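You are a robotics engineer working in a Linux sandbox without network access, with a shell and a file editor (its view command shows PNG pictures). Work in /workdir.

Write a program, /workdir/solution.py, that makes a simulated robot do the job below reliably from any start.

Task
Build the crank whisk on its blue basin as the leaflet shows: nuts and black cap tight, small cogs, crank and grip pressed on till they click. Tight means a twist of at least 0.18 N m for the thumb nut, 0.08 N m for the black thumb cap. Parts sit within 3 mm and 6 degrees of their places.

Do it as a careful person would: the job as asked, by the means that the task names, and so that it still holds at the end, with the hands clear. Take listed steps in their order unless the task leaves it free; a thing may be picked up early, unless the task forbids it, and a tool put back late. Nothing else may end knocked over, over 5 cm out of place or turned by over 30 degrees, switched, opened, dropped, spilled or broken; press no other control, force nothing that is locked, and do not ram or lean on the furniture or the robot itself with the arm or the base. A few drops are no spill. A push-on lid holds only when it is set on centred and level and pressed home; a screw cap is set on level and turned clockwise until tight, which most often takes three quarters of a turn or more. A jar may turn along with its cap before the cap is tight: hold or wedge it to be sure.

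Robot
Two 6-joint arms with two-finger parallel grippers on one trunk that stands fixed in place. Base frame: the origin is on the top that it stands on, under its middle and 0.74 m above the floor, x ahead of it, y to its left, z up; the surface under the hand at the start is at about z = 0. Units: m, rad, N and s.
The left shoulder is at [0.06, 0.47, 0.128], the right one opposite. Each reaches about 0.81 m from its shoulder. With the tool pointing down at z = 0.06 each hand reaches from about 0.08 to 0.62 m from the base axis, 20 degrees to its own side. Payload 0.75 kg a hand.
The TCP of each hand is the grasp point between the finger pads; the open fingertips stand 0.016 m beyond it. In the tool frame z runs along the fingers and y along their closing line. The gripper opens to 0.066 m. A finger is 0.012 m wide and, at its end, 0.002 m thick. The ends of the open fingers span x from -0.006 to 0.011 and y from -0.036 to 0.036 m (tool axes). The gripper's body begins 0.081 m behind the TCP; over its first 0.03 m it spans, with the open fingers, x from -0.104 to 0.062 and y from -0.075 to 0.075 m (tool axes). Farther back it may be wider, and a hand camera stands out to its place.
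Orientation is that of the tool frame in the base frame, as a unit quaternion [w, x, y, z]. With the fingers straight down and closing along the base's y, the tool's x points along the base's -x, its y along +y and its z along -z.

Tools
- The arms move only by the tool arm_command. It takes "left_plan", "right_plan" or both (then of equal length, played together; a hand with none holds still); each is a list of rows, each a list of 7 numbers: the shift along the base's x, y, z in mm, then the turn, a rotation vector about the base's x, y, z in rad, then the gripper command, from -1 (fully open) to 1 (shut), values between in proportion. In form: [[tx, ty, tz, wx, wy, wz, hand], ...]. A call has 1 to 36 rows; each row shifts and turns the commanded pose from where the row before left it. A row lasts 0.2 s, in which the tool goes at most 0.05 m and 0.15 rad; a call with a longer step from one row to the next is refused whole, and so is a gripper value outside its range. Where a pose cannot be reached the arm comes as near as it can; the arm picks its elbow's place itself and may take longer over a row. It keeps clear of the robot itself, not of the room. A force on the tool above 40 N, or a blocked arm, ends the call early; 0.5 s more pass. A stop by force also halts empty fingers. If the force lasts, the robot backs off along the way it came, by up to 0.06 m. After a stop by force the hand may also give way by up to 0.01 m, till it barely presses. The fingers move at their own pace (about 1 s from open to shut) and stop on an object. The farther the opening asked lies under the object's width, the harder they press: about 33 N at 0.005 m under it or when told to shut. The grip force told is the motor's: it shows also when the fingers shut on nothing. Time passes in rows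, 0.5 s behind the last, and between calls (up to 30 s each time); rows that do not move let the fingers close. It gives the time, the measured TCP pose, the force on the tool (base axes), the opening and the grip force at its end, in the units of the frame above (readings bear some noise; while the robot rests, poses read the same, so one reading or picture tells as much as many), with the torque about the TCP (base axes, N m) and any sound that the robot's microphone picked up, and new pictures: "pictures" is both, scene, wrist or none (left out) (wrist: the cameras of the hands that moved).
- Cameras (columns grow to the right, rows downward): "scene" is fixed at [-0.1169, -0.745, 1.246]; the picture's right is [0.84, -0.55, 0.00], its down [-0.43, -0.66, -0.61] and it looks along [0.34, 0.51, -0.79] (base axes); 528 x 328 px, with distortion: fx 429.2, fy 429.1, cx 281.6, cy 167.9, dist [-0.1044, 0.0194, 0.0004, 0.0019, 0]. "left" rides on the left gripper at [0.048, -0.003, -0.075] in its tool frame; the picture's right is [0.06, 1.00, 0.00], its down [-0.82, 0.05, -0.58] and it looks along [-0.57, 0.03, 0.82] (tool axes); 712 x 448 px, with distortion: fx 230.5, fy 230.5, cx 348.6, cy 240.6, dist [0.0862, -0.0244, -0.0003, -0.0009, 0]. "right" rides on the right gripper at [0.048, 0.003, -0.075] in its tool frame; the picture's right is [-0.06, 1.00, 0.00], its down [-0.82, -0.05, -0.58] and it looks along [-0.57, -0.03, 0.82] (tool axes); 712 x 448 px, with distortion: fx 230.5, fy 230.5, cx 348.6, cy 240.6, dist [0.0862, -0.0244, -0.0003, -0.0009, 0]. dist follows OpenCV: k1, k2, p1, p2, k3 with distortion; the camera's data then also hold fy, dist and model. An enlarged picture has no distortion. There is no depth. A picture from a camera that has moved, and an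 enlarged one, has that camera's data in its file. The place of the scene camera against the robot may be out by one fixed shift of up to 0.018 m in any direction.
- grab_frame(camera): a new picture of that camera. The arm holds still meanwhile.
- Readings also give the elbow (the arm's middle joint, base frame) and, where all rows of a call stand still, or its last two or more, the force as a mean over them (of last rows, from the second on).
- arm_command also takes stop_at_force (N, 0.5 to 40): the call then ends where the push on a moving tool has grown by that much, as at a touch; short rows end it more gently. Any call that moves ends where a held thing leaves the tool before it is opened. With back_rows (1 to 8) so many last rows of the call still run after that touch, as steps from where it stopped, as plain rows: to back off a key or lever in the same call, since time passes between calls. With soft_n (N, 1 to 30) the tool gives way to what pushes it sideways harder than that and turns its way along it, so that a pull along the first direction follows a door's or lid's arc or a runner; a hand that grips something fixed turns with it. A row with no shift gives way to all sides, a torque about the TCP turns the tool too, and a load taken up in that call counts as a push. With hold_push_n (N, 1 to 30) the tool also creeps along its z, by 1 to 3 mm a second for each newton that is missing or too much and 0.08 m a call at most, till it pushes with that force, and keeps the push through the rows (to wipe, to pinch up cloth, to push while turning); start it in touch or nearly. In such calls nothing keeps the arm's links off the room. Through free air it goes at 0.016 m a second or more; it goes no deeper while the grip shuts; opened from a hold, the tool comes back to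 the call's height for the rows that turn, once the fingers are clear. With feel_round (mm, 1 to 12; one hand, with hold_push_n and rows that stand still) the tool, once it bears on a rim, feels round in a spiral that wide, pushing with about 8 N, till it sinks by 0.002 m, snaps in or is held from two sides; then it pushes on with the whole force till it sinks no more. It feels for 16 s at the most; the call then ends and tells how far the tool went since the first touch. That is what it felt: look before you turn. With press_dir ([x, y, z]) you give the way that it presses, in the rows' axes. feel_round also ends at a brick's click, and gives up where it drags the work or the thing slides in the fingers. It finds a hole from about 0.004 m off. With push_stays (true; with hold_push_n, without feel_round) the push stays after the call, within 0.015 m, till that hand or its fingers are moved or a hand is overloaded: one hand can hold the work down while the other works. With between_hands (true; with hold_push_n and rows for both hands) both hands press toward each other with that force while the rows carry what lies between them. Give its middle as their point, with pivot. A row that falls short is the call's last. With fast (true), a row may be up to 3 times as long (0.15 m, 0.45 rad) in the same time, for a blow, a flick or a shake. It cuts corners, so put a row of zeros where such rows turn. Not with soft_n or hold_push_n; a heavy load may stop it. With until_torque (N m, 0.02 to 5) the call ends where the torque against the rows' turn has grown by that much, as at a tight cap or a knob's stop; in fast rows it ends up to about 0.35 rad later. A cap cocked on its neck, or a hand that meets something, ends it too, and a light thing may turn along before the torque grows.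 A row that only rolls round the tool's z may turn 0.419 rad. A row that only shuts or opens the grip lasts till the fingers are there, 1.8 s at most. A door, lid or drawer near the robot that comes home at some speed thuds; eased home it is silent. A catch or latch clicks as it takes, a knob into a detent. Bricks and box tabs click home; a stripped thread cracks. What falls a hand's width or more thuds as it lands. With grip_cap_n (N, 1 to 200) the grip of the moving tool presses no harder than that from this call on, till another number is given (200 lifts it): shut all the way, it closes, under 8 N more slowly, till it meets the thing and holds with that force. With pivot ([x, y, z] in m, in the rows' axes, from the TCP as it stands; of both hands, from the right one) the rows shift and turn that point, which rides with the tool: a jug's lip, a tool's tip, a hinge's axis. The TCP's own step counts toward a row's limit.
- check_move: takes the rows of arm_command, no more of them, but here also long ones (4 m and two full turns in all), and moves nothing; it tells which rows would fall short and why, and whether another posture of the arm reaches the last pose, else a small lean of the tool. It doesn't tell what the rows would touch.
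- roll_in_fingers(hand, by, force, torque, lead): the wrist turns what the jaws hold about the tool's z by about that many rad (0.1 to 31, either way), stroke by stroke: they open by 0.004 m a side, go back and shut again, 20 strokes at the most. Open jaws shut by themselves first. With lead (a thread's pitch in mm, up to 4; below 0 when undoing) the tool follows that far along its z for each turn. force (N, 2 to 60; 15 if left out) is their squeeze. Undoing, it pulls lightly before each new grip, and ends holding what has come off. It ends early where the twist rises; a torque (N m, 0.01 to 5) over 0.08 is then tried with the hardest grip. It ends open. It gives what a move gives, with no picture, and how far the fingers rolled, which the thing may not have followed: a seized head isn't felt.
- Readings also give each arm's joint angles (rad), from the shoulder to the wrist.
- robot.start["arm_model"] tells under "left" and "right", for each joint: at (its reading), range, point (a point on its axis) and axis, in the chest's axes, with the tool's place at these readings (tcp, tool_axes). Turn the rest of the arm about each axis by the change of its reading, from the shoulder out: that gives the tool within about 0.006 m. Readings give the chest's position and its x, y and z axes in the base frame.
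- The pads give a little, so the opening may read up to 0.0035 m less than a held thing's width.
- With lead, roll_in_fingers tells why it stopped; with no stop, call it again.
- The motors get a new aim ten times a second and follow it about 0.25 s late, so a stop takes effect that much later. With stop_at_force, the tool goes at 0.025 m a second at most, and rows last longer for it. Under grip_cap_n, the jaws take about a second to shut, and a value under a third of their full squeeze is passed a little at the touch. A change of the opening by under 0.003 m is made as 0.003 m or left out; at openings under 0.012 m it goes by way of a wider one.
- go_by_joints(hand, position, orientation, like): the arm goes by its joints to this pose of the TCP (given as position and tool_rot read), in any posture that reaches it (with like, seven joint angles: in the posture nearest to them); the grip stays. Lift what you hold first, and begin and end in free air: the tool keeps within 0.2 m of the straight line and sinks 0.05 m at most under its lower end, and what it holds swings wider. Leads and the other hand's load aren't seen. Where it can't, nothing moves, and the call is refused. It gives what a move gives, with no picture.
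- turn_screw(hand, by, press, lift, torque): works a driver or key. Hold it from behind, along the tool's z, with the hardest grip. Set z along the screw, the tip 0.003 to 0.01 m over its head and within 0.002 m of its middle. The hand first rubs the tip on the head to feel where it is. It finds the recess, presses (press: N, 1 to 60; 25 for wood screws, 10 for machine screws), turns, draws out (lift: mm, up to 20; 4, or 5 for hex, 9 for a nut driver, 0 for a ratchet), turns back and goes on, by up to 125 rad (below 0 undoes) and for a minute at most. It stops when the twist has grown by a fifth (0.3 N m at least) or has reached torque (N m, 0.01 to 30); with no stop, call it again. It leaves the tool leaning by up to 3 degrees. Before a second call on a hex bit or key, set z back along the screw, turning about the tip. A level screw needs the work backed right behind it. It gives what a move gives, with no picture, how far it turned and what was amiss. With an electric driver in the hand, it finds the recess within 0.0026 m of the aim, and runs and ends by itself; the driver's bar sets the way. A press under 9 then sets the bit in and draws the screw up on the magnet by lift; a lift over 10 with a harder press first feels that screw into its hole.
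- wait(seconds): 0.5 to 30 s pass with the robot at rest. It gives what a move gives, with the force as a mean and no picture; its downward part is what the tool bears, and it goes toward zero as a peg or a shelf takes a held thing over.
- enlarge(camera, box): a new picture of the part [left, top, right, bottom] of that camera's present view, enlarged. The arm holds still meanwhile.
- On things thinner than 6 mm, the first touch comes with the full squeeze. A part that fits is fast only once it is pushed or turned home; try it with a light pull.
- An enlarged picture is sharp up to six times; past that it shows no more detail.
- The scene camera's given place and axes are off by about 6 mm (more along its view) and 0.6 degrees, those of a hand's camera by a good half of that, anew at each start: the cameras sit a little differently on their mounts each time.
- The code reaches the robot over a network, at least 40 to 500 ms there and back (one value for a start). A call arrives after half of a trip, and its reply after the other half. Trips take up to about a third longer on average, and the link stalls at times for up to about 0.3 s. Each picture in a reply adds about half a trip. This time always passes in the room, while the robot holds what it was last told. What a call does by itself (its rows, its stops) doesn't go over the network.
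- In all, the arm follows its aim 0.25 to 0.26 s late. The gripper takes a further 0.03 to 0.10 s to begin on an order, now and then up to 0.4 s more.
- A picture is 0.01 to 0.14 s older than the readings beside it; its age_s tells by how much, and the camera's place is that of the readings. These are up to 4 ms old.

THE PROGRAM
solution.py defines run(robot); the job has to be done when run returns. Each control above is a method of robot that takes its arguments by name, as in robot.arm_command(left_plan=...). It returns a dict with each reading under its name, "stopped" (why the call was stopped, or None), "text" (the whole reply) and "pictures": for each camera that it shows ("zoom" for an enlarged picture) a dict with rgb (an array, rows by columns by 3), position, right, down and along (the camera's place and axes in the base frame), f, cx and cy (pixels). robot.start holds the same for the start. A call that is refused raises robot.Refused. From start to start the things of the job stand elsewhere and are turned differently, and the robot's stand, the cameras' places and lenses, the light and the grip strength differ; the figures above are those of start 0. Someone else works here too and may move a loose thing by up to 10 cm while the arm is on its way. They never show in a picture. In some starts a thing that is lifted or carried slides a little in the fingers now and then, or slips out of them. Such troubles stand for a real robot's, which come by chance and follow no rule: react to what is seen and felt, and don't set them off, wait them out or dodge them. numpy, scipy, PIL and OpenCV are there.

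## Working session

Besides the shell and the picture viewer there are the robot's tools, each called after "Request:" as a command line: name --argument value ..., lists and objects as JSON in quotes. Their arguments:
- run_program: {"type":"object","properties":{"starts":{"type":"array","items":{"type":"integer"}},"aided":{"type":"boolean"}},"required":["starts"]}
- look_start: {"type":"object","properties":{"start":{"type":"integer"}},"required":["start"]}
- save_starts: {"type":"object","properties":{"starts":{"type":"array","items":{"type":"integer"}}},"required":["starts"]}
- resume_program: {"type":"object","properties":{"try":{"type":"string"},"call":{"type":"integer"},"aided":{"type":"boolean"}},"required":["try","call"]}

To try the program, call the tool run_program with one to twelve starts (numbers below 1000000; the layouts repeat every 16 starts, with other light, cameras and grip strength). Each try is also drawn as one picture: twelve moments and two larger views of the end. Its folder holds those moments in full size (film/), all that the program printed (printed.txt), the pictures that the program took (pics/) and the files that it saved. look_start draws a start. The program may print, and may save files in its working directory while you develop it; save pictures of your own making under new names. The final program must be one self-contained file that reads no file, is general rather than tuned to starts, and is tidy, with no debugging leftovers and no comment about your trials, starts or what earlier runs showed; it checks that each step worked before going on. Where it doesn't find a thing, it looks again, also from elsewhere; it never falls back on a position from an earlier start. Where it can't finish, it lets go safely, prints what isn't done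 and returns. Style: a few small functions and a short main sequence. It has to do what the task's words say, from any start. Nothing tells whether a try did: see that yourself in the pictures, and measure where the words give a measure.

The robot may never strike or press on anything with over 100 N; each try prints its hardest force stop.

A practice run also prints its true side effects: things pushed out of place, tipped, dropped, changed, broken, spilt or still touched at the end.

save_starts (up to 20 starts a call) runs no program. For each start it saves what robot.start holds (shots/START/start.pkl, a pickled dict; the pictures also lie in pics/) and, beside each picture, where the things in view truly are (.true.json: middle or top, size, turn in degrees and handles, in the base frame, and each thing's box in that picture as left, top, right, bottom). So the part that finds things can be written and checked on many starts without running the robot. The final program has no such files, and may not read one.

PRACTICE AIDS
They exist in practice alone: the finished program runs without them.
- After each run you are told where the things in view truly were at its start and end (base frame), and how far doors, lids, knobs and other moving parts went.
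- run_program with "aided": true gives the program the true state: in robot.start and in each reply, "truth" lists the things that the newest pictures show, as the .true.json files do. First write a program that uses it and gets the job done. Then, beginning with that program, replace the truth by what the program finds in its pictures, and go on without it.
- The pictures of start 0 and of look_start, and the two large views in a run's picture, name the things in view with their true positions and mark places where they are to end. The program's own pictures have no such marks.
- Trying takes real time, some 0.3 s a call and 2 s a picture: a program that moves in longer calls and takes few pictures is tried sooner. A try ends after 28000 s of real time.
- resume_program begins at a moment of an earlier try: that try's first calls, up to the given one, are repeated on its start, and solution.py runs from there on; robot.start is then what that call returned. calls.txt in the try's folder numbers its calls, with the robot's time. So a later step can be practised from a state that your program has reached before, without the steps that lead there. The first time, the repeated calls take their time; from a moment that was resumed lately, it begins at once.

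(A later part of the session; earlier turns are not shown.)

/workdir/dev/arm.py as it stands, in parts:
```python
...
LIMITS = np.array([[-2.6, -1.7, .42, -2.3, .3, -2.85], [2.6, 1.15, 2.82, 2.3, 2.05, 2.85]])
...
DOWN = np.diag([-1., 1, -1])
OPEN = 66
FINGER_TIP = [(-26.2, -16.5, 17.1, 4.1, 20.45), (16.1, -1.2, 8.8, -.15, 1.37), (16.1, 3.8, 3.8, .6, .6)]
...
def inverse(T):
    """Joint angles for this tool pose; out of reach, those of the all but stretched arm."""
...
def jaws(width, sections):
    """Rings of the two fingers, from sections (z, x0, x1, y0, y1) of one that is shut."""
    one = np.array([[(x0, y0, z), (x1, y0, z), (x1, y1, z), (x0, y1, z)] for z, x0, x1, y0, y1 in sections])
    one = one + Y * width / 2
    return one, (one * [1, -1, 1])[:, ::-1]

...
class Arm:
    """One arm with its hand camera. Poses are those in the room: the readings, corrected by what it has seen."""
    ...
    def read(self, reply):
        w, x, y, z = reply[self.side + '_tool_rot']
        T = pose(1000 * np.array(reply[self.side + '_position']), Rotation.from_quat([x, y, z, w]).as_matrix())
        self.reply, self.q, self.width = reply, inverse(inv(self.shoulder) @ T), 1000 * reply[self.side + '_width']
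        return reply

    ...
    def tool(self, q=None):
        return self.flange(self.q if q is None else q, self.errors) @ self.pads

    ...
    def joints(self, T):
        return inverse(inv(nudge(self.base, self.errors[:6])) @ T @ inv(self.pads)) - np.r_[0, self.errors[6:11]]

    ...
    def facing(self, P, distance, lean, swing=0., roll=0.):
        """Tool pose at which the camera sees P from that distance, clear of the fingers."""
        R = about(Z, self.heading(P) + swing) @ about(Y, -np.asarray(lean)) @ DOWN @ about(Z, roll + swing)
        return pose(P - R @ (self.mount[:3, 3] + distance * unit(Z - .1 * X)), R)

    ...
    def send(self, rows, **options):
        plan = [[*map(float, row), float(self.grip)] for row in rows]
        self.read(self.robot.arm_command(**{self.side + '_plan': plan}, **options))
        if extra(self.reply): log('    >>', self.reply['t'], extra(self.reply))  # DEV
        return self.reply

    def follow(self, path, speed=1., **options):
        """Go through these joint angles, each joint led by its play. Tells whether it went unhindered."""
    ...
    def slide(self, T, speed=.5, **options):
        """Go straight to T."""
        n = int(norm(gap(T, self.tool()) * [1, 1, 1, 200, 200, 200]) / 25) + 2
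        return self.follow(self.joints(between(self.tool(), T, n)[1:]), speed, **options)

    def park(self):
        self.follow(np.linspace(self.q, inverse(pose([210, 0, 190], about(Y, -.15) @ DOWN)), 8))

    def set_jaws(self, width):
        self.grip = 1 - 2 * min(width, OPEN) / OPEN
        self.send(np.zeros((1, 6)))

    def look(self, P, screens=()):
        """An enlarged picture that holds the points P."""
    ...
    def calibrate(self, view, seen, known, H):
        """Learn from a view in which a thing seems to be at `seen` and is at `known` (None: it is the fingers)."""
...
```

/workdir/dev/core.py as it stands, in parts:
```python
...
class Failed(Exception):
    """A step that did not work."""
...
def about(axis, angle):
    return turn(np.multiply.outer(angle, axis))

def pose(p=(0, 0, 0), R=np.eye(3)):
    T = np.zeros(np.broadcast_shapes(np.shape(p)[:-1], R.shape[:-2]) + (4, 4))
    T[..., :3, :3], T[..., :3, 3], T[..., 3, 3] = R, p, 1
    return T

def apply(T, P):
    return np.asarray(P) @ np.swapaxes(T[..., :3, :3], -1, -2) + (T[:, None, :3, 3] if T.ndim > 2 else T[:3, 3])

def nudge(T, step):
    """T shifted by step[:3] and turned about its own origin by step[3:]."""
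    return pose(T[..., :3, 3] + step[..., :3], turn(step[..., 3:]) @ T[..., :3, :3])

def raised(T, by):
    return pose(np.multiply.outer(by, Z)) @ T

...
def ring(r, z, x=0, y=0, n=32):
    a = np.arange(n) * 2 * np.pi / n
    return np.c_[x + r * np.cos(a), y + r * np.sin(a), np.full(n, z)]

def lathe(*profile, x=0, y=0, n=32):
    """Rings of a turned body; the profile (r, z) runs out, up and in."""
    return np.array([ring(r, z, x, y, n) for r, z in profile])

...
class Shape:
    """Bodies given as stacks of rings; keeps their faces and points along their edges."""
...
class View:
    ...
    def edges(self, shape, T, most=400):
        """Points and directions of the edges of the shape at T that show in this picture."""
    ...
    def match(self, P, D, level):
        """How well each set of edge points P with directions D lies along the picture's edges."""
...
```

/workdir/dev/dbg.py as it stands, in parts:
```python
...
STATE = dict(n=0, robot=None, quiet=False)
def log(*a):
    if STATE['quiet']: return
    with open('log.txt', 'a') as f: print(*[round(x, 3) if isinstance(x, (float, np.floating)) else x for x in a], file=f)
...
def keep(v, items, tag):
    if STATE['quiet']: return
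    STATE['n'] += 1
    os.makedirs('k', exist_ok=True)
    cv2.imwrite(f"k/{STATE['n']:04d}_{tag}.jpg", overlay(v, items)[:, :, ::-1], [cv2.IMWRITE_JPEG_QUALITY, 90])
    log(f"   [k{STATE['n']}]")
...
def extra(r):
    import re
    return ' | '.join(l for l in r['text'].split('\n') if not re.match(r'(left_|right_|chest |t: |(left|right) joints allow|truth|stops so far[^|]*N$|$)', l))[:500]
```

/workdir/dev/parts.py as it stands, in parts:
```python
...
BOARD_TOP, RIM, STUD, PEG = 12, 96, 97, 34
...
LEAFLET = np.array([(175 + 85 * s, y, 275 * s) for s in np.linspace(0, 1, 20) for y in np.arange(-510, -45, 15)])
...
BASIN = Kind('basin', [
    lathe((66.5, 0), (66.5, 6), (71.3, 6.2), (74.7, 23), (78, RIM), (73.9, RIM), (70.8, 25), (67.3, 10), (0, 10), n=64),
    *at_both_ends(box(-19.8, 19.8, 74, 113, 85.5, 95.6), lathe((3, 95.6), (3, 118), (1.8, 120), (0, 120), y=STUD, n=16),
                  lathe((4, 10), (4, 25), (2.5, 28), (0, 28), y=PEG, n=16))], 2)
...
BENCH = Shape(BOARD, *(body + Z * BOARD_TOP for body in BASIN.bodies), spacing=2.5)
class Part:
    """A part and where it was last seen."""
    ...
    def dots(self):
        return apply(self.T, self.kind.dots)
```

```bash
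cd /workdir/dev; cat > move.py <<'EOF'
from parts import *  # DEV

# ---------------------------------------------------------------- keeping clear

HAND_BODY = [box(-36, 36, -80, 80, -120, -76), box(30, 68, -20, 20, -110, -67),
             box(-109, -25, -35, 35, -165, -103), box(-38, 38, -38, 38, -240, -115)]
FINGER = [(-81, -29, 29, 6, 28), (-55, -29, 29, 6, 28), (-26, -17, 21, 3.5, 21), (16.3, -1.4, 9, -.2, 2), (16.3, 3, 4, .5, 1)]

def floor(P):
    return BOARD_TOP * (abs(P[..., :2]) < [167, 462]).all(-1)

class Hull:
    """Convex bodies that ride with the tool."""
    def __init__(self, *bodies):
        self.corners = np.concatenate([b.reshape(-1, 3) for b in bodies])
        self.planes = [np.float32(np.unique(ConvexHull(b.reshape(-1, 3)).equations.round(3), axis=0)) for b in bodies]

    def clearance(self, T, cloud):
        """Distance from the table and from the points of the cloud, at each of the tool poses T."""
        corners = apply(T, self.corners)
        free = (corners[..., 2] - floor(corners)).min(-1)
        for k, back in enumerate(np.float32(inv(T))):
            P = cloud[((cloud > corners[k].min(0) - 25) & (cloud < corners[k].max(0) + 25)).all(1)]
            P = back[:, :3] @ P.T + back[:, 3:]
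            free[k] = min(free[k], *((planes @ P).max(0).min(initial=25) for planes in self.planes))
        return free

def hand(width, *load):
    return Hull(*HAND_BODY, *jaws(width, FINGER), *load)

def robot_body(arms):
    """Points on the arms' pedestals and on the mast between them."""
    feet = [nudge(arm.base, arm.errors[:6])[:3, 3] * [1, 1, 0] for arm in arms]
    pedestal = [(112, 15), (112, 35), (112, 55), (92, 65), *((74, z) for z in range(70, 200, 20))]
    mast = [ring(58, z, -60 - max(0, z - 100) * .4, 0, 20) for z in range(15, 330, 20)]
    return np.concatenate([*(lathe(*pedestal, n=36) + foot for foot in feet)]).reshape(-1, 3), np.concatenate(mast) + np.mean(feet, 0)

def travel(arm, T, cloud, hull=None):
    """Go to T by the lowest way that keeps clear: up, across and down."""
    hull = hull or hand(arm.width)
    for _ in range(3):
        ways = []
        for height in np.arange(min(T[2, 3], arm.tool()[2, 3]), 365, 25):
            up, down = (arm.joints(raised(A, np.linspace(0, max(0, height - A[2, 3]), 6))) for A in (arm.tool(), T))
            path = np.clip(np.r_[up[1:-1], np.linspace(up[-1], down[-1], 20), down[-2::-1]], *LIMITS)
            away = np.minimum(*(norm(gap(arm.tool(path), A) * [1, 1, .3, 150, 150, 150], axis=1) for A in (arm.tool(), T)))
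            ways.append(((hull.clearance(arm.tool(path), cloud) - np.minimum(away / 2, 20)).min(), path))
            if ways[-1][0] > 0:
                break
        spare, path = max(ways, key=lambda way: way[0])
        log('  travel', T[:3, 3], 'spare', spare, 'top', arm.tool(path)[:, 2, 3].max())  # DEV
        if spare < -14:
            raise Failed('no way is clear')
        if arm.follow(path[:-5]) and arm.follow(path[-5:], .7) and norm(gap(arm.tool(), arm.tool(path[-1]))[:3]) < 20:
            return
    raise Failed('the arm was held up on its way')
EOF
cat > see.py <<'EOF'
from move import *  # DEV

# ---------------------------------------------------------------- finding the basin

def grid(reach, step):
    axis = np.arange(-int(reach / step), int(reach / step) + 1) * step
    return np.stack(np.meshgrid(axis, axis, 0), -1).reshape(-1, 3)

def cube(middle, reach):
    return middle + reach * np.r_[np.eye(3), -np.eye(3)]

def best_few(places, scores, n, apart):
    """Indices of the highest scores whose places lie apart."""
    chosen, scores = [], scores.copy()
    while len(chosen) < n and scores.max() > -np.inf:
        chosen.append(scores.argmax())
        scores[norm(places - places[chosen[-1]], axis=1) < apart] = -np.inf
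    return chosen

def near(T0, mm, rad):
    return lambda T: gap(T, T0) / np.repeat([mm, rad], 3)

def best_fit(shape, starts, views, reach, prior=None):
    return max((fit(shape, T, views, reach, prior) for T in starts), key=lambda found: found[1])

def spot_bench(view, middle):
    """The best fit of basin and board in a view, anywhere round that middle."""
    rim, shifts = ring(76, BOARD_TOP + RIM, n=48), middle + grid(250, 5)
    scores = view.match(rim + shifts[:, None], np.cross(Z, rim), 2)
    starts = []
    for k in best_few(shifts, scores, 4, 25):
        turned = pose(shifts[k], about(Z, np.radians(np.arange(-90, 90, 3))))
        P, D = view.edges(BENCH, turned[30])
        moves = turned @ inv(turned[30])
        T = raised(turned[view.match(apply(moves, P), D @ np.swapaxes(moves[:, :3, :3], 1, 2), 3).argmax()], BOARD_TOP)
        starts.append(raised(fit(BASIN.shape, T, [view], 12, near(T, 30, .06))[0], -BOARD_TOP))
    return best_fit(BENCH, starts, [view], 12)

def sight_bench(arm, reach):
    view = arm.look(BENCH.points)
    starts = [raised(fit(BASIN.shape, pose(Z * BOARD_TOP), [view], reach, near(pose(Z * BOARD_TOP), reach, .04))[0], -BOARD_TOP), pose()]
    seen, score, H = best_fit(BENCH, starts, [view], reach, near(pose(), reach, reach / 300))
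    log('sight', arm.side, round(score, 2), gap(seen, pose()) * [1, 1, 1, 57, 57, 57]); keep(view, [(BENCH, seen)], 'sight')  # DEV
    if score > .5:
        arm.calibrate(view, seen, pose(), H)

def sight_fingers(arm):
    arm.set_jaws(30)
    arm.send(np.zeros((2, 6)))
    fingers, T = Shape(*jaws(arm.width, FINGER_TIP), spacing=.7), arm.tool()
    view = arm.look(apply(T, fingers.points))
    view.screens = []
    seen = best_fit(fingers, T @ pose(cube(0, 3)), [view], 5, near(T, 5, .02))[0]
    seen, score, H = fit(fingers, seen, [view], 1, near(T, 5, .02))
    log('fingers', arm.side, round(score, 2), gap(inv(T) @ seen, pose()) * [1, 1, 1, 57, 57, 57]); keep(view, [(fingers, seen)], 'fingers')  # DEV
    if score > .5:
        arm.calibrate(view, seen, None, H)
    arm.grip = -1

def get_bearings(arm):
    """Find the basin, and learn from views of it how the arm's readings are off."""
    for middle in ([320, 0, 0], [320, 200, 0], [320, -200, 0], [200, 0, 0]):
        arm.follow(np.linspace(arm.q, arm.joints(arm.facing(middle + 80 * Z, 330, .55)), 8))
        view = arm.look(middle + grid(300, 150))
        seen, score, H = spot_bench(view, np.array(middle))
        log('bench', score, seen[:3, 3]); keep(view, [(BENCH, seen)], 'bench')  # DEV
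        if score > .55:
            break
    else:
        raise Failed('the basin is not to be seen')
    level = pose(seen[:3, 3] * [1, 1, 0], about(Z, np.arctan2(seen[1, 0], seen[0, 0])))
    arm.base, view.T = inv(level) @ arm.base, inv(level) @ view.T
    arm.calibrate(view, inv(level) @ seen, pose(), np.kron(np.eye(2), level[:3, :3].T) @ H @ np.kron(np.eye(2), level[:3, :3]))
    own = np.sign(arm.base[1, 3])
    for k, (x, y, lean, swing, roll) in enumerate((
            (0, 0, .5, 0, .9), (0, 0, .75, .4, -.2), (0, 0, .6, -.5, 0), (0, 0, .5, 0, -1.2), (-60, 120, .1, 0, -.4),
            (-60, 120, .5, -.9, .8), (-100, 150, .15, 0, 1.3), (-100, 170, .1, 0, 0), (0, 0, .4, 0, 0))):
        T = arm.facing(np.array([x, y * own, 60]), 290, lean, swing * own, roll * own)
        arm.follow(np.linspace(arm.q, np.clip(arm.joints(T), *LIMITS), 8))
        sight_bench(arm, 20 if len(arm.sightings) < 4 else 8)
        if k in (4, 7):
            sight_fingers(arm)
    log('errors', arm.errors[:3], np.degrees(arm.errors[3:11]), arm.errors[11:14], np.degrees(arm.errors[14:]), arm.last_misfit)  # DEV
EOF
cat > work.py <<'EOF'
from see import *  # DEV

# ---------------------------------------------------------------- the work place

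class Shop:
    """The arms, and all that they know of the room."""
    def __init__(self, robot):
        self.arms = [Arm(robot, side) for side in ('left', 'right')]
        self.basin = Part(BASIN, pose(Z * BOARD_TOP), pose())
        self.parts = [self.basin]

    def cloud(self, but=None):
        return np.float32(np.concatenate([LEAFLET, *robot_body(self.arms), *(p.dots for p in self.parts if p is not but)]))

    def fitted(self, kind=None):
        return [p for p in self.parts if p.seat is not None and kind in (None, p.kind)]

    def screens(self, part):
        return [(p.kind.shape, p.T) for p in self.parts
                if p is not part and norm(p.middle - part.middle) < p.kind.radius + part.kind.radius + 40]

def observe(shop, arm, part, reach, tilt=.1):
    """Look at a part near its last pose. Gives its pose and the share of its edges that were seen."""
    kind = part.kind
    view = arm.look(np.r_[part.dots[::5], cube(part.middle, max(kind.radius * (kind.radius < 40) + reach + 4, 30))], shop.screens(part))
    starts = part.T @ pose(R=about(Z, np.arange(3 if kind.folds > 2 else 1) * 2 * np.pi / 3 / kind.folds))
    prior = lambda T: np.r_[(apply(T, kind.middle) - part.middle) / reach, (T[:3, 2] - part.T[:3, 2]) / tilt]
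    T, score, _ = best_fit(kind.shape, starts, [view], reach, prior)
    T, score, H = fit(kind.shape, T, [view], 1, prior)
    log('  see', kind.name, round(score, 2), 'at', T[:3, 3], 'moved', gap(T, part.T) * [1, 1, 1, 57, 57, 57], 'sd', np.sqrt(np.diag(inv(H + 1e-6 * np.eye(6))))[:3], truth_of(arm, kind, T)); keep(view, [(kind.shape, T)], kind.name.split()[-1])  # DEV
    return T, score

# ---------------------------------------------------------------- choosing a grasp

PAD = np.array([2.5, 0, 11])        # the point of the jaws that holds a part
ROOM = 7                            # kept free at either side of it while they come

def grasps(kind):
    """Tool poses in the part's frame, the part's width between the jaws, and the tool's lean from its axis."""
    found = [(pose(point, about(Z, way) @ about(Y, lean) @ DOWN) @ pose(-PAD), width, lean)
             for point, width, ways in kind.holds for way in ways for lean in np.radians(np.arange(-120, 121, 7.5))]
    return map(np.array, zip(*found))

def strain(arm, T):
    """How awkward these tool poses are for the arm."""
    q = arm.joints(T)
    slack = np.minimum(q - LIMITS[0], LIMITS[1] - q)
    lean = np.arccos(np.clip(-T[..., 2, 2], -1, 1))
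    return (np.maximum(2 - slack / .15, 0) ** 2).sum(-1) + .08 * q[..., 5] ** 2 + 2 * lean ** 2 + 1e3 * (slack.min(-1) < .02)

def squeeze(T, widths, cloud, wanted):
    """How tight it is round the hand at the wanted ones of these tool poses."""
    cost = np.full(wanted.shape, 1e3)
    for width in np.unique(widths):
        chosen = wanted & (widths == width)
        if chosen.any():
            _, first, back = np.unique(T[chosen].round(2) + 0., axis=0, return_index=True, return_inverse=True)
            free = hand(min(width, OPEN)).clearance(T[chosen][first], cloud)[back.ravel()]
            cost[chosen] = np.maximum(3 - free / 2, 0) ** 2 + 1e3 * (free < -2.5)
    return cost

def choose(shop, part, goals, lift, arms, chance=0.):
    """The easiest way to bring the part to one of the goals: cost, arm, grasp, width and the goal's index."""
    G, widths, leans = grasps(part.kind)
    take, put, options = part.T @ G, goals[:, None] @ G, []
    for arm in arms:
        first = np.maximum(strain(arm, take), strain(arm, take @ pose(Z * -35))) + 2 * leans ** 2
        first += squeeze(take, widths + 2 * ROOM, shop.cloud(), first < 40)
        k = np.flatnonzero(first < 40)
        if len(k):
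            cost = first[k] + np.maximum(strain(arm, put[:, k]), strain(arm, raised(put[:, k], lift)))
            cost += squeeze(put[:, k], widths[k] + 8, shop.cloud(part), cost < min(cost.min() + 25, 100))
            cost += np.random.exponential(1, cost.shape) * chance
            goal, j = np.unravel_index(cost.argmin(), cost.shape)
            options.append((cost.min(), arm, G[k[j]], widths[k[j]], goal))
    return min(options, key=lambda option: option[0], default=(np.inf, None, None, None, None))
EOF
cat >> dbg.py <<'EOF'
def room_frame(truth):
    b = [t for t in truth if 'basin' in t['name']][0]
    a = np.radians(b['yaw'] + 90); T = np.eye(4)
    T[:3, :3] = [[np.cos(a), -np.sin(a), 0], [np.sin(a), np.cos(a), 0], [0, 0, 1]]; T[:2, 3] = np.array(b['centre'][:2]) * 1000
    return T
KNAME = {'bridge': 'whisk bridge', 'beater': 'wire beater', 'guard': 'splash guard', 'drive cog': 'drive cog', 'housing': 'cog housing', 'small cog': 'small cog', 'thumb nut': 'thumb nut', 'crank': 'crank arm', 'thumb cap': 'black thumb cap', 'grip': 'crank grip', 'basin': 'eared whisking basin'}
def truth_of(arm, kind, T):
    tr = STATE.get('truth')
    if not tr or 'room' not in STATE: return ''
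    c = T[:3, :3] @ kind.middle + T[:3, 3]; Ri = np.linalg.inv(STATE['room'])
    C = [(Ri[:3, :3] @ (np.array(t['centre']) * 1000) + Ri[:3, 3], t) for t in tr if t['name'] == KNAME[kind.name]]
    if not C: return ''
    p, t = min(C, key=lambda e: np.linalg.norm(e[0] - c))
    return f"| err {c - p} tilt {np.degrees(np.arccos(np.clip(T[2, 2], -1, 1))):.1f}/{t['tilt']} yaw {t['yaw']}"
class Spy:
    """counts calls, keeps the newest truth"""
    def __init__(self, robot, n=0):
        self.r, self.start, self.Refused, self.n, self.t = robot, robot.start, robot.Refused, n, robot.start.get('t', 0)
    def __getattr__(self, name):
        f = getattr(self.r, name)
        def call(**k):
            self.n += 1
            r = f(**k)
            self.t = r.get('t', self.t)
            if r.get('truth'): STATE['truth'] = r['truth']
            return r
        return call
def checkpoint(shop, tag):
    spy = shop.arms[0].robot
    r = spy.wait(seconds=.5)
    keepers = [(a.robot, a.reply) for a in shop.arms]
    for a in shop.arms: a.robot, a.reply = None, None
    os.makedirs('ck', exist_ok=True)
    pickle.dump(dict(arms=[a.__dict__ for a in shop.arms], parts=[(p.kind.name, {k: v for k, v in p.__dict__.items() if k != 'kind'}) for p in shop.parts], room=STATE.get('room'), n=spy.n),
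                open(f"ck/{r['t']:.1f}_{r['left_position'][0]:.3f}.pkl", 'wb'))
    for a, k in zip(shop.arms, keepers): a.robot, a.reply = k
    log(f'== CK {tag} call {spy.n} t {r["t"]}')
def restore(robot, Shop, Arm, Part, kinds):
    import glob
    s = robot.start
    if s.get('t', 0) < 1: return None
    st = os.getcwd().split('_')[-1]
    fs = sorted(glob.glob(f"/workdir/runs/*_{st}/ck/*.pkl"), key=lambda f: (abs(float(os.path.basename(f).split('_')[0]) - s['t']), -os.path.getmtime(f)))
    d = pickle.load(open(fs[0], 'rb')); log('restored', fs[0], s['t'])
    shop = Shop.__new__(Shop); shop.arms = []; spy = Spy(robot, d['n'])
    for ad in d['arms']:
        a = Arm.__new__(Arm); a.__dict__.update(ad); a.robot = spy; a.read(s); shop.arms.append(a)
    shop.parts = []
    for n, pd in d['parts']:
        p = Part.__new__(Part); p.__dict__.update(pd); p.kind = {k.name: k for k in kinds}[n]; shop.parts.append(p)
    shop.basin = shop.parts[0]
    if d['room'] is not None: STATE['room'] = d['room']
    return shop
EOF
python - <<'EOF'
import json,glob
for s in range(16):
    for t in json.load(open(f'/workdir/shots/{s}/pics/000_scene.true.json'))['things']:
        if t['tilt']>5 or 'basin' in t['name']: print(s,t['name'][-10:],t['centre'],t['yaw'],t['tilt'],t['foot_top_z'],end=' ;' )
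    print()
EOF
```

```text
0 king basin [0.345, 0.0, 0.072] -90.0 0 [0.012, 0.132] ;0 crank grip [0.309, -0.412, 0.025] 77.0 85 [0.01, 0.04] ;
1 king basin [0.345, 0.0, 0.072] -90.0 0 [0.012, 0.132] ;1 small cog [0.168, 0.069, 0.016] 101.0 37 [-0.002, 0.033] ;1 crank grip [0.29, -0.425, 0.024] -16.0 85 [0.004, 0.045] ;
2 king basin [0.345, 0.05, 0.072] -90.0 0 [0.012, 0.132] ;2 drive cog [0.263, -0.429, 0.032] -6.0 25 [-0.001, 0.064] ;2 crank arm [0.162, -0.112, 0.019] 88.0 27 [-0.003, 0.04] ;2 crank grip [0.232, -0.365, 0.024] -82.0 85 [0.007, 0.042] ;
3 king basin [0.345, 0.0, 0.072] -90.0 0 [0.012, 0.132] ;3 ire beater [0.06, 0.279, 0.022] -111.0 98 [-0.022, 0.065] ;3 drive cog [0.273, -0.48, 0.032] -87.0 24 [0.0, 0.063] ;3 crank grip [0.289, -0.349, 0.024] 84.0 85 [0.004, 0.045] ;
4 king basin [0.345, 0.0, 0.072] -90.0 0 [0.012, 0.132] ;4 og housing [0.441, -0.474, 0.023] 7.0 15 [0.0, 0.045] ;4 crank grip [0.228, -0.334, 0.024] 90.0 85 [0.004, 0.045] ;
5 king basin [0.345, 0.0, 0.072] -90.0 0 [0.012, 0.132] ;5  thumb cap [0.533, 0.277, 0.013] 98.0 85 [-0.005, 0.032] ;5 crank grip [0.198, -0.129, 0.025] -52.0 85 [0.01, 0.04] ;
6 king basin [0.345, 0.0, 0.072] -90.0 0 [0.012, 0.132] ;6 drive cog [0.403, -0.484, 0.031] -39.0 20 [-0.003, 0.064] ;6 crank grip [0.293, -0.279, 0.024] -20.0 85 [0.004, 0.045] ;
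7 king basin [0.345, -0.05, 0.072] -90.0 0 [0.012, 0.132] ;7 lash guard [0.24, -0.514, 0.026] 25.0 15 [-0.002, 0.054] ;7 thumb nut [0.519, 0.25, 0.012] 104.0 56 [-0.007, 0.032] ;7 small cog [0.169, -0.317, 0.016] -164.0 37 [-0.002, 0.033] ;7 crank grip [0.313, -0.419, 0.024] -62.0 83 [0.005, 0.044] ;
8 king basin [0.345, 0.0, 0.072] -90.0 0 [0.012, 0.132] ;8 og housing [0.462, -0.474, 0.024] -85.0 9 [0.0, 0.048] ;8 small cog [0.154, -0.219, 0.013] 90.0 90 [-0.006, 0.031] ;8 crank grip [0.291, -0.433, 0.024] -57.0 85 [0.004, 0.045] ;
9 king basin [0.347, -0.013, 0.072] -90.0 0 [0.012, 0.132] ;9 thumb nut [0.167, -0.035, 0.013] 88.0 90 [-0.005, 0.031] ;9 crank grip [0.231, -0.157, 0.024] -105.0 85 [0.004, 0.045] ;
10 king basin [0.345, 0.0, 0.072] -90.0 0 [0.012, 0.132] ;10 ire beater [0.601, 0.281, 0.022] 70.0 98 [-0.022, 0.065] ;10 crank grip [0.315, -0.375, 0.024] -173.0 83 [0.005, 0.044] ;
11 king basin [0.345, 0.0, 0.072] -90.0 0 [0.012, 0.132] ;11 crank grip [0.397, -0.415, 0.025] 21.0 85 [0.01, 0.04] ;
12 king basin [0.345, -0.05, 0.072] -90.0 0 [0.012, 0.132] ;12 thumb nut [0.154, -0.003, 0.013] -80.0 90 [-0.005, 0.031] ;12 crank grip [0.169, -0.206, 0.019] 167.0 55 [-0.006, 0.044] ;
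13 king basin [0.345, -0.05, 0.072] -90.0 0 [0.012, 0.132] ;13 crank grip [0.516, -0.562, 0.012] -96.0 85 [-0.005, 0.03] ;
14 king basin [0.344, -0.004, 0.072] -90.0 0 [0.012, 0.132] ;14 ire beater [0.611, 0.027, 0.022] 92.0 98 [-0.022, 0.065] ;14 small cog [0.151, 0.149, 0.012] -73.0 108 [-0.009, 0.033] ;14 thumb nut [0.163, 0.337, 0.013] 77.0 90 [-0.005, 0.031] ;14 small cog [0.216, -0.482, 0.013] 0.0 90 [-0.006, 0.031] ;14 crank grip [0.339, -0.362, 0.024] 142.0 85 [0.004, 0.045] ;
15 king basin [0.34, -0.004, 0.072] -91.0 0 [0.012, 0.132] ;15 small cog [0.163, -0.081, 0.016] -50.0 44 [-0.004, 0.036] ;15 crank grip [0.382, -0.54, 0.012] 118.0 85 [-0.005, 0.03] ;
```

```bash
cd /workdir/dev; cat > act.py <<'EOF'
from work import *  # DEV

# ---------------------------------------------------------------- taking and setting down

def carried(arm, part, held):
    """The hull of the hand with the part in it."""
    return hand(arm.width, apply(held, part.kind.dots))

def steer(arm, T, point, tolerance, tries=3):
    """Go to T, and come anew from a little higher till that point of the tool is true sideways."""
    for k in range(tries):
        if k:
            arm.slide(raised(T, 6), .5)
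        arm.slide(T, .3)
        off = apply(arm.tool(), point) - apply(T, point)
        log('  steer', off, np.degrees(gap(arm.tool(), T)[3:]), arm.reply[arm.side + '_force'])  # DEV
        if norm(off * [1, 1, .4]) < tolerance:
            break
    return off

def take(shop, arm, part, G, width):
    """Grasp the part and lift it. Gives its pose in the hand."""
    arm.grip = 1 - 2 * min(width + 2 * ROOM, OPEN) / OPEN
    travel(arm, part.T @ G @ pose(Z * -40), shop.cloud(), hand(min(width + 2 * ROOM, OPEN)))
    part.T, score = observe(shop, arm, part, 6)
    if score < .45:
        raise Failed(f'the {part.kind.name} is not where it was')
    arm.slide(part.T @ G @ pose(Z * -22))
    part.T, score = observe(shop, arm, part, 2)
    steer(arm, part.T @ G, PAD, 1.5)
    held = inv(arm.tool()) @ part.T
    log('  held0', held[:3, 3], held[:3, 2])  # DEV
    arm.set_jaws(0)
    log('  width', arm.width, arm.reply[arm.side + '_grasp_force'])  # DEV
    arm.slide(raised(arm.tool(), 30), .4)
    if abs(arm.width - width + 2) > 5:
        raise Failed(f'the {part.kind.name} is not in the hand')
    return in_hand(shop, arm, part, held, 4)

def in_hand(shop, arm, part, held, reach):
    part.T = arm.tool() @ held
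    part.T, score = observe(shop, arm, part, reach)
    held = inv(arm.tool()) @ part.T
    log('  held', held[:3, 3], held[:3, 2], 'width', arm.width)  # DEV
    return held

def find_base(shop, arm, base, reach):
    """Look at the part that the next one goes on; the whole whisk has moved as that one has."""
    T, score = observe(shop, arm, base, reach, .006)
    if score > .4:
        shift = pose(T[:3, 3], about(Z, gap(T, base.T)[5]) @ base.T[:3, :3]) @ inv(base.T)
        for part in shop.fitted():
            part.T = shift @ part.T

def let_go(arm, width):
    arm.set_jaws(max(width + 8, 15))
    arm.slide(arm.tool() @ pose(Z * -35), .4)

def mount(shop, part, seat, arms):
    kind = part.kind
    base = shop.fitted(kind.on)[0]
    seats = seat @ pose(R=about(Z, kind.ways))
    cost, arm, G, width, k = choose(shop, part, base.T @ seats, kind.depth + 15, arms)
    log('MOUNT', kind.name, cost, arm and arm.side, G[:3, 2])  # DEV
    for other in shop.arms:
        if other is not arm and abs(other.tool()[1, 3]) < 380:
            rest(shop, other)
    held = take(shop, arm, part, G, width)

    def goal(height):
        turned = base.T @ seats[k] @ inv(G @ held) if len(kind.ways) > 2 else base.T @ seats[k]
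        upright = base.T @ seats[k] @ pose(R=about(Z, gap(turned, base.T @ seats[k])[5]))
        return raised(upright, height) @ inv(held)
    travel(arm, goal(kind.depth + 22), shop.cloud(part), carried(arm, part, held))
    held = in_hand(shop, arm, part, held, 3)
    find_base(shop, arm, base, 6)
    arm.slide(goal(kind.depth + 8), .4)
    held = in_hand(shop, arm, part, held, 1.5)
    find_base(shop, arm, base, 2)
    steer(arm, goal(kind.depth + 2), held[:3, 3], .9, 4)
    held = in_hand(shop, arm, part, held, 1.5)  # DEV
    find_base(shop, arm, base, 2)  # DEV
    checkpoint_held(shop, arm, part, held, G, k, width)  # DEV
    for height in (kind.depth - 7, 4, -1):
        arm.slide(goal(height), .25)
        log('  down', height, apply(arm.tool(), held[:3, 3]) - apply(goal(0), held[:3, 3]), np.degrees(gap(arm.tool(), goal(0))[3:]), arm.reply[arm.side + '_force'])  # DEV
    held = in_hand(shop, arm, part, held, 3)  # DEV
    if kind.clicks:
        arm.send(np.zeros((10, 6)), hold_push_n=28, press_dir=[0, 0, -1])
        log('  pressed', apply(arm.tool(), held[:3, 3]) - apply(goal(0), held[:3, 3]), arm.reply[arm.side + '_force'])  # DEV
        held = in_hand(shop, arm, part, held, 3)  # DEV
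    if kind.torque:
        for _ in range(3):
            r = arm.read(arm.robot.roll_in_fingers(hand=arm.side, by=12., force=15., torque=kind.torque * 1.6, lead=1.5))
            log('  roll', r['t'], extra(r), r['stopped'], arm.tool()[:3, 3], arm.width)  # DEV
            break
    let_go(arm, width)
    part.seat = seat
    part.T, score = observe(shop, arm, part, 4)
    log('  seated', gap(part.T, base.T @ seats[k]) * [1, 1, 1, 57, 57, 57])  # DEV
    find_base(shop, arm, base, 4)

def rest(shop, arm):
    travel(arm, arm.tool(inverse(pose([210, 0, 190], about(Y, -.15) @ DOWN))), shop.cloud())
def checkpoint_held(shop, arm, part, held, G, k, width):  # DEV
    part.hold = (arm.side, held, G, k, width); checkpoint(shop, 'held ' + part.kind.name)  # DEV
EOF
cat > aided.py <<'EOF'
from act import *
def aided_parts(shop, robot):
    STATE['room'] = room_frame(robot.start['truth']); Ri = inv(STATE['room']); a0 = np.arctan2(Ri[1, 0], Ri[0, 0])
    for t in robot.start['truth']:
        for kind in STEPS:
            if KNAME[kind.name] == t['name']:
                c = apply(Ri, np.array(t['centre']) * 1000); yaw = np.radians(t['yaw']) + a0 + (np.pi / 2 if kind in (BRIDGE, HOUSING, GUARD) else 0)
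                R = about(Z, yaw) @ about(Y, np.radians(t['tilt']))
                p = Part(kind, pose(c - R @ kind.middle, R)); p.t = t; shop.parts.append(p)
def view_pose(shop, arm, P, distance):
    rng = np.random.default_rng(0); N = 300; lean = rng.uniform(0, 1.1, N); sw = rng.uniform(-1.5, 1.5, N)
    T = arm.facing(P, distance, lean, sw, -sw); c = strain(arm, T) + sw ** 2; k = np.argsort(c)[:40]
    c = c[k] + np.maximum(20 - hand(OPEN).clearance(T[k], shop.cloud()), 0)
    return T[k[c.argmin()]]
def aided_orient(shop, part):
    kind, t = part.kind, part.t
    if t['tilt'] < 5 and kind not in (GUARD, CRANK): return
    arm = shop.arms[int(part.middle[1] < 0)]; c = part.middle
    travel(arm, view_pose(shop, arm, c, 200), shop.cloud())
    v = arm.look(cube(c, kind.radius + 10), shop.screens(part))
    yaw = np.arctan2(part.T[1, 0], part.T[0, 0]) if t['tilt'] < 5 else np.radians(t['yaw'])
    if t['tilt'] < 5: Rs = about(Z, yaw + np.array([0, np.pi]))
    elif len(kind.ways) > 2: Rs = about(Z, ANY_WAY) @ about(Y, np.radians(t['tilt']))
    else: Rs = np.array([about(Z, a) @ about(Y, np.radians(t['tilt'])) @ about(Z, yaw - a + b) for a in ANY_WAY[::2] for b in ANY_WAY[::6]])
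    res = []
    for R in Rs:
        T = pose(c - R @ kind.middle, R); res.append(fit(kind.shape, T, [v], 4, lambda A: np.r_[(apply(A, kind.middle) - c) / 1.5, gap(A, T)[3:] / .15], 1))
    part.T, score, _ = max(res, key=lambda f: f[1]); log('orient', kind.name, score, part.T[:3, 2], t['yaw'], t['tilt']); keep(v, [(kind.shape, part.T)], 'orient')
def begin(robot):
    shop = restore(robot, Shop, Arm, Part, [BASIN] + STEPS)
    if shop: return shop
    shop = Shop(Spy(robot))
    for a in shop.arms: a.park()
    for a in shop.arms[::-1]:
        get_bearings(a); a.park()
    aided_parts(shop, robot)
    for p in shop.parts[1:]:
        aided_orient(shop, p)
    for a in shop.arms: rest(shop, a)
    checkpoint(shop, 'begun')
    return shop
EOF
cat > ../solution.py <<'EOF'
import sys; sys.path.insert(0,'/workdir/dev')
from aided import *
def run(robot):
    shop = begin(robot)
    for kind in STEPS[:2]:
        for seat in kind.seats:
            if any(np.allclose(p.seat, seat) for p in shop.fitted(kind)): continue
            part = min((p for p in shop.parts if p.kind is kind and p.seat is None), key=lambda p: norm(p.middle - seat[:3, 3]))
            mount(shop, part, seat, shop.arms)
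            checkpoint(shop, 'done ' + kind.name)
EOF
cd /workdir; python -c "import solution"
```

```text
(no output)
```

Request:
run_program --starts '[0,11]' --aided true

```text
start 0: the program crashed; ended at 167 s after 158 calls; force stops 5, the hardest at 40 N; side effects: cw bridge is still touched; picture: runs/014_start0/film.png
truly, at the start (base frame, m): eared whisking basin middle [0.345, 0.0, 0.072], turned -90.0 degrees; whisk bridge middle [0.335, 0.3, 0.061], turned -90.0 degrees; wire beater middle [0.504, 0.146, 0.068], turned 80.0 degrees; wire beater middle [0.473, 0.341, 0.068], turned 51.0 degrees; splash guard middle [0.457, -0.225, 0.027], turned -90.0 degrees; splash guard middle [0.198, -0.125, 0.027], turned -83.0 degrees; drive cog middle [0.384, -0.298, 0.038], turned -108.0 degrees; cog housing middle [0.459, -0.434, 0.026], turned 110.0 degrees; small cog middle [0.204, -0.021, 0.022], turned -89.0 degrees; thumb nut middle [0.267, 0.169, 0.02], turned -70.0 degrees; small cog middle [0.47, -0.334, 0.022], turned 143.0 degrees; thumb nut middle [0.215, 0.165, 0.02], turned -175.0 degrees; crank arm middle [0.223, -0.302, 0.027], turned 152.0 degrees; black thumb cap middle [0.236, 0.236, 0.021], turned -98.0 degrees; crank grip middle [0.309, -0.412, 0.025], turned 77.0 degrees; whisk board middle [0.345, 0.0, 0.016], turned -90.0 degrees
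truly, at the end (base frame, m): eared whisking basin middle [0.345, 0.0, 0.072], turned -90.0 degrees; whisk bridge middle [0.334, 0.3, 0.089], turned -90.0 degrees; wire beater middle [0.35, -0.019, 0.064], turned 11.0 degrees; wire beater middle [0.3, -0.006, 0.095], turned -29.0 degrees; splash guard middle [0.457, -0.225, 0.027], turned -90.0 degrees; splash guard middle [0.198, -0.125, 0.027], turned -83.0 degrees; drive cog middle [0.384, -0.298, 0.038], turned -108.0 degrees; cog housing middle [0.459, -0.434, 0.026], turned 110.0 degrees; small cog middle [0.204, -0.021, 0.022], turned -89.0 degrees; thumb nut middle [0.267, 0.169, 0.02], turned -70.0 degrees; small cog middle [0.47, -0.334, 0.022], turned 143.0 degrees; thumb nut middle [0.215, 0.165, 0.02], turned -175.0 degrees; crank arm middle [0.223, -0.302, 0.027], turned 152.0 degrees; black thumb cap middle [0.236, 0.236, 0.021], turned -98.0 degrees; crank grip middle [0.302, -0.41, 0.024], turned 155.0 degrees; whisk board middle [0.345, 0.0, 0.016], turned -90.0 degrees
Traceback (most recent call last):
  File "solution.py", line 9, in run
    mount(shop, part, seat, shop.arms)
    ~~~~~^^^^^^^^^^^^^^^^^^^^^^^^^^^^^
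  File "/workdir/dev/act.py", line 74, in mount
    travel(arm, goal(kind.depth + 22), shop.cloud(part), carried(arm, part, held))
    ~~~~~~^^^^^^^^^^^^^^^^^^^^^^^^^^^^^^^^^^^^^^^^^^^^^^^^^^^^^^^^^^^^^^^^^^^^^^^^
  File "/workdir/dev/move.py", line 53, in travel
    raise Failed('no way is clear')
core.Failed: no way is clear

start 11: the program ran to its end; ended at 196 s after 178 calls; force stops 0; side effects: none; picture: runs/014_start11/film.png
truly, at the start (base frame, m): eared whisking basin middle [0.345, 0.0, 0.072], turned -90.0 degrees; whisk bridge middle [0.335, 0.3, 0.061], turned -90.0 degrees; wire beater middle [0.508, 0.133, 0.068], turned 120.0 degrees; wire beater middle [0.419, 0.278, 0.068], turned -122.0 degrees; splash guard middle [0.457, -0.225, 0.027], turned -90.0 degrees; splash guard middle [0.367, -0.225, 0.027], turned -90.0 degrees; drive cog middle [0.239, -0.16, 0.038], turned 132.0 degrees; cog housing middle [0.303, -0.39, 0.026], turned 68.0 degrees; small cog middle [0.239, -0.015, 0.022], turned -180.0 degrees; thumb nut middle [0.223, 0.077, 0.02], turned 79.0 degrees; small cog middle [0.191, -0.024, 0.022], turned 15.0 degrees; thumb nut middle [0.193, 0.188, 0.02], turned 57.0 degrees; crank arm middle [0.183, -0.24, 0.027], turned -97.0 degrees; black thumb cap middle [0.314, 0.158, 0.021], turned -67.0 degrees; crank grip middle [0.397, -0.415, 0.025], turned 21.0 degrees; whisk board middle [0.345, 0.0, 0.016], turned -90.0 degrees
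truly, at the end (base frame, m): eared whisking basin middle [0.345, 0.0, 0.072], turned -90.0 degrees; whisk bridge middle [0.346, -0.001, 0.144], turned -90.0 degrees; wire beater middle [0.345, 0.033, 0.08], turned 91.0 degrees; wire beater middle [0.307, -0.003, 0.07], turned 117.0 degrees; splash guard middle [0.457, -0.225, 0.027], turned -90.0 degrees; splash guard middle [0.367, -0.225, 0.027], turned -90.0 degrees; drive cog middle [0.239, -0.16, 0.038], turned 132.0 degrees; cog housing middle [0.303, -0.39, 0.026], turned 68.0 degrees; small cog middle [0.239, -0.015, 0.022], turned -180.0 degrees; thumb nut middle [0.223, 0.077, 0.02], turned 79.0 degrees; small cog middle [0.191, -0.024, 0.022], turned 15.0 degrees; thumb nut middle [0.193, 0.188, 0.02], turned 57.0 degrees; black thumb cap middle [0.314, 0.158, 0.021], turned -67.0 degrees; crank grip middle [0.394, -0.408, 0.024], turned 99.0 degrees; whisk board middle [0.345, 0.0, 0.016], turned -90.0 degrees; whisk leaflet middle [0.625, -0.27, 0.133], turned -90.0 degrees
```

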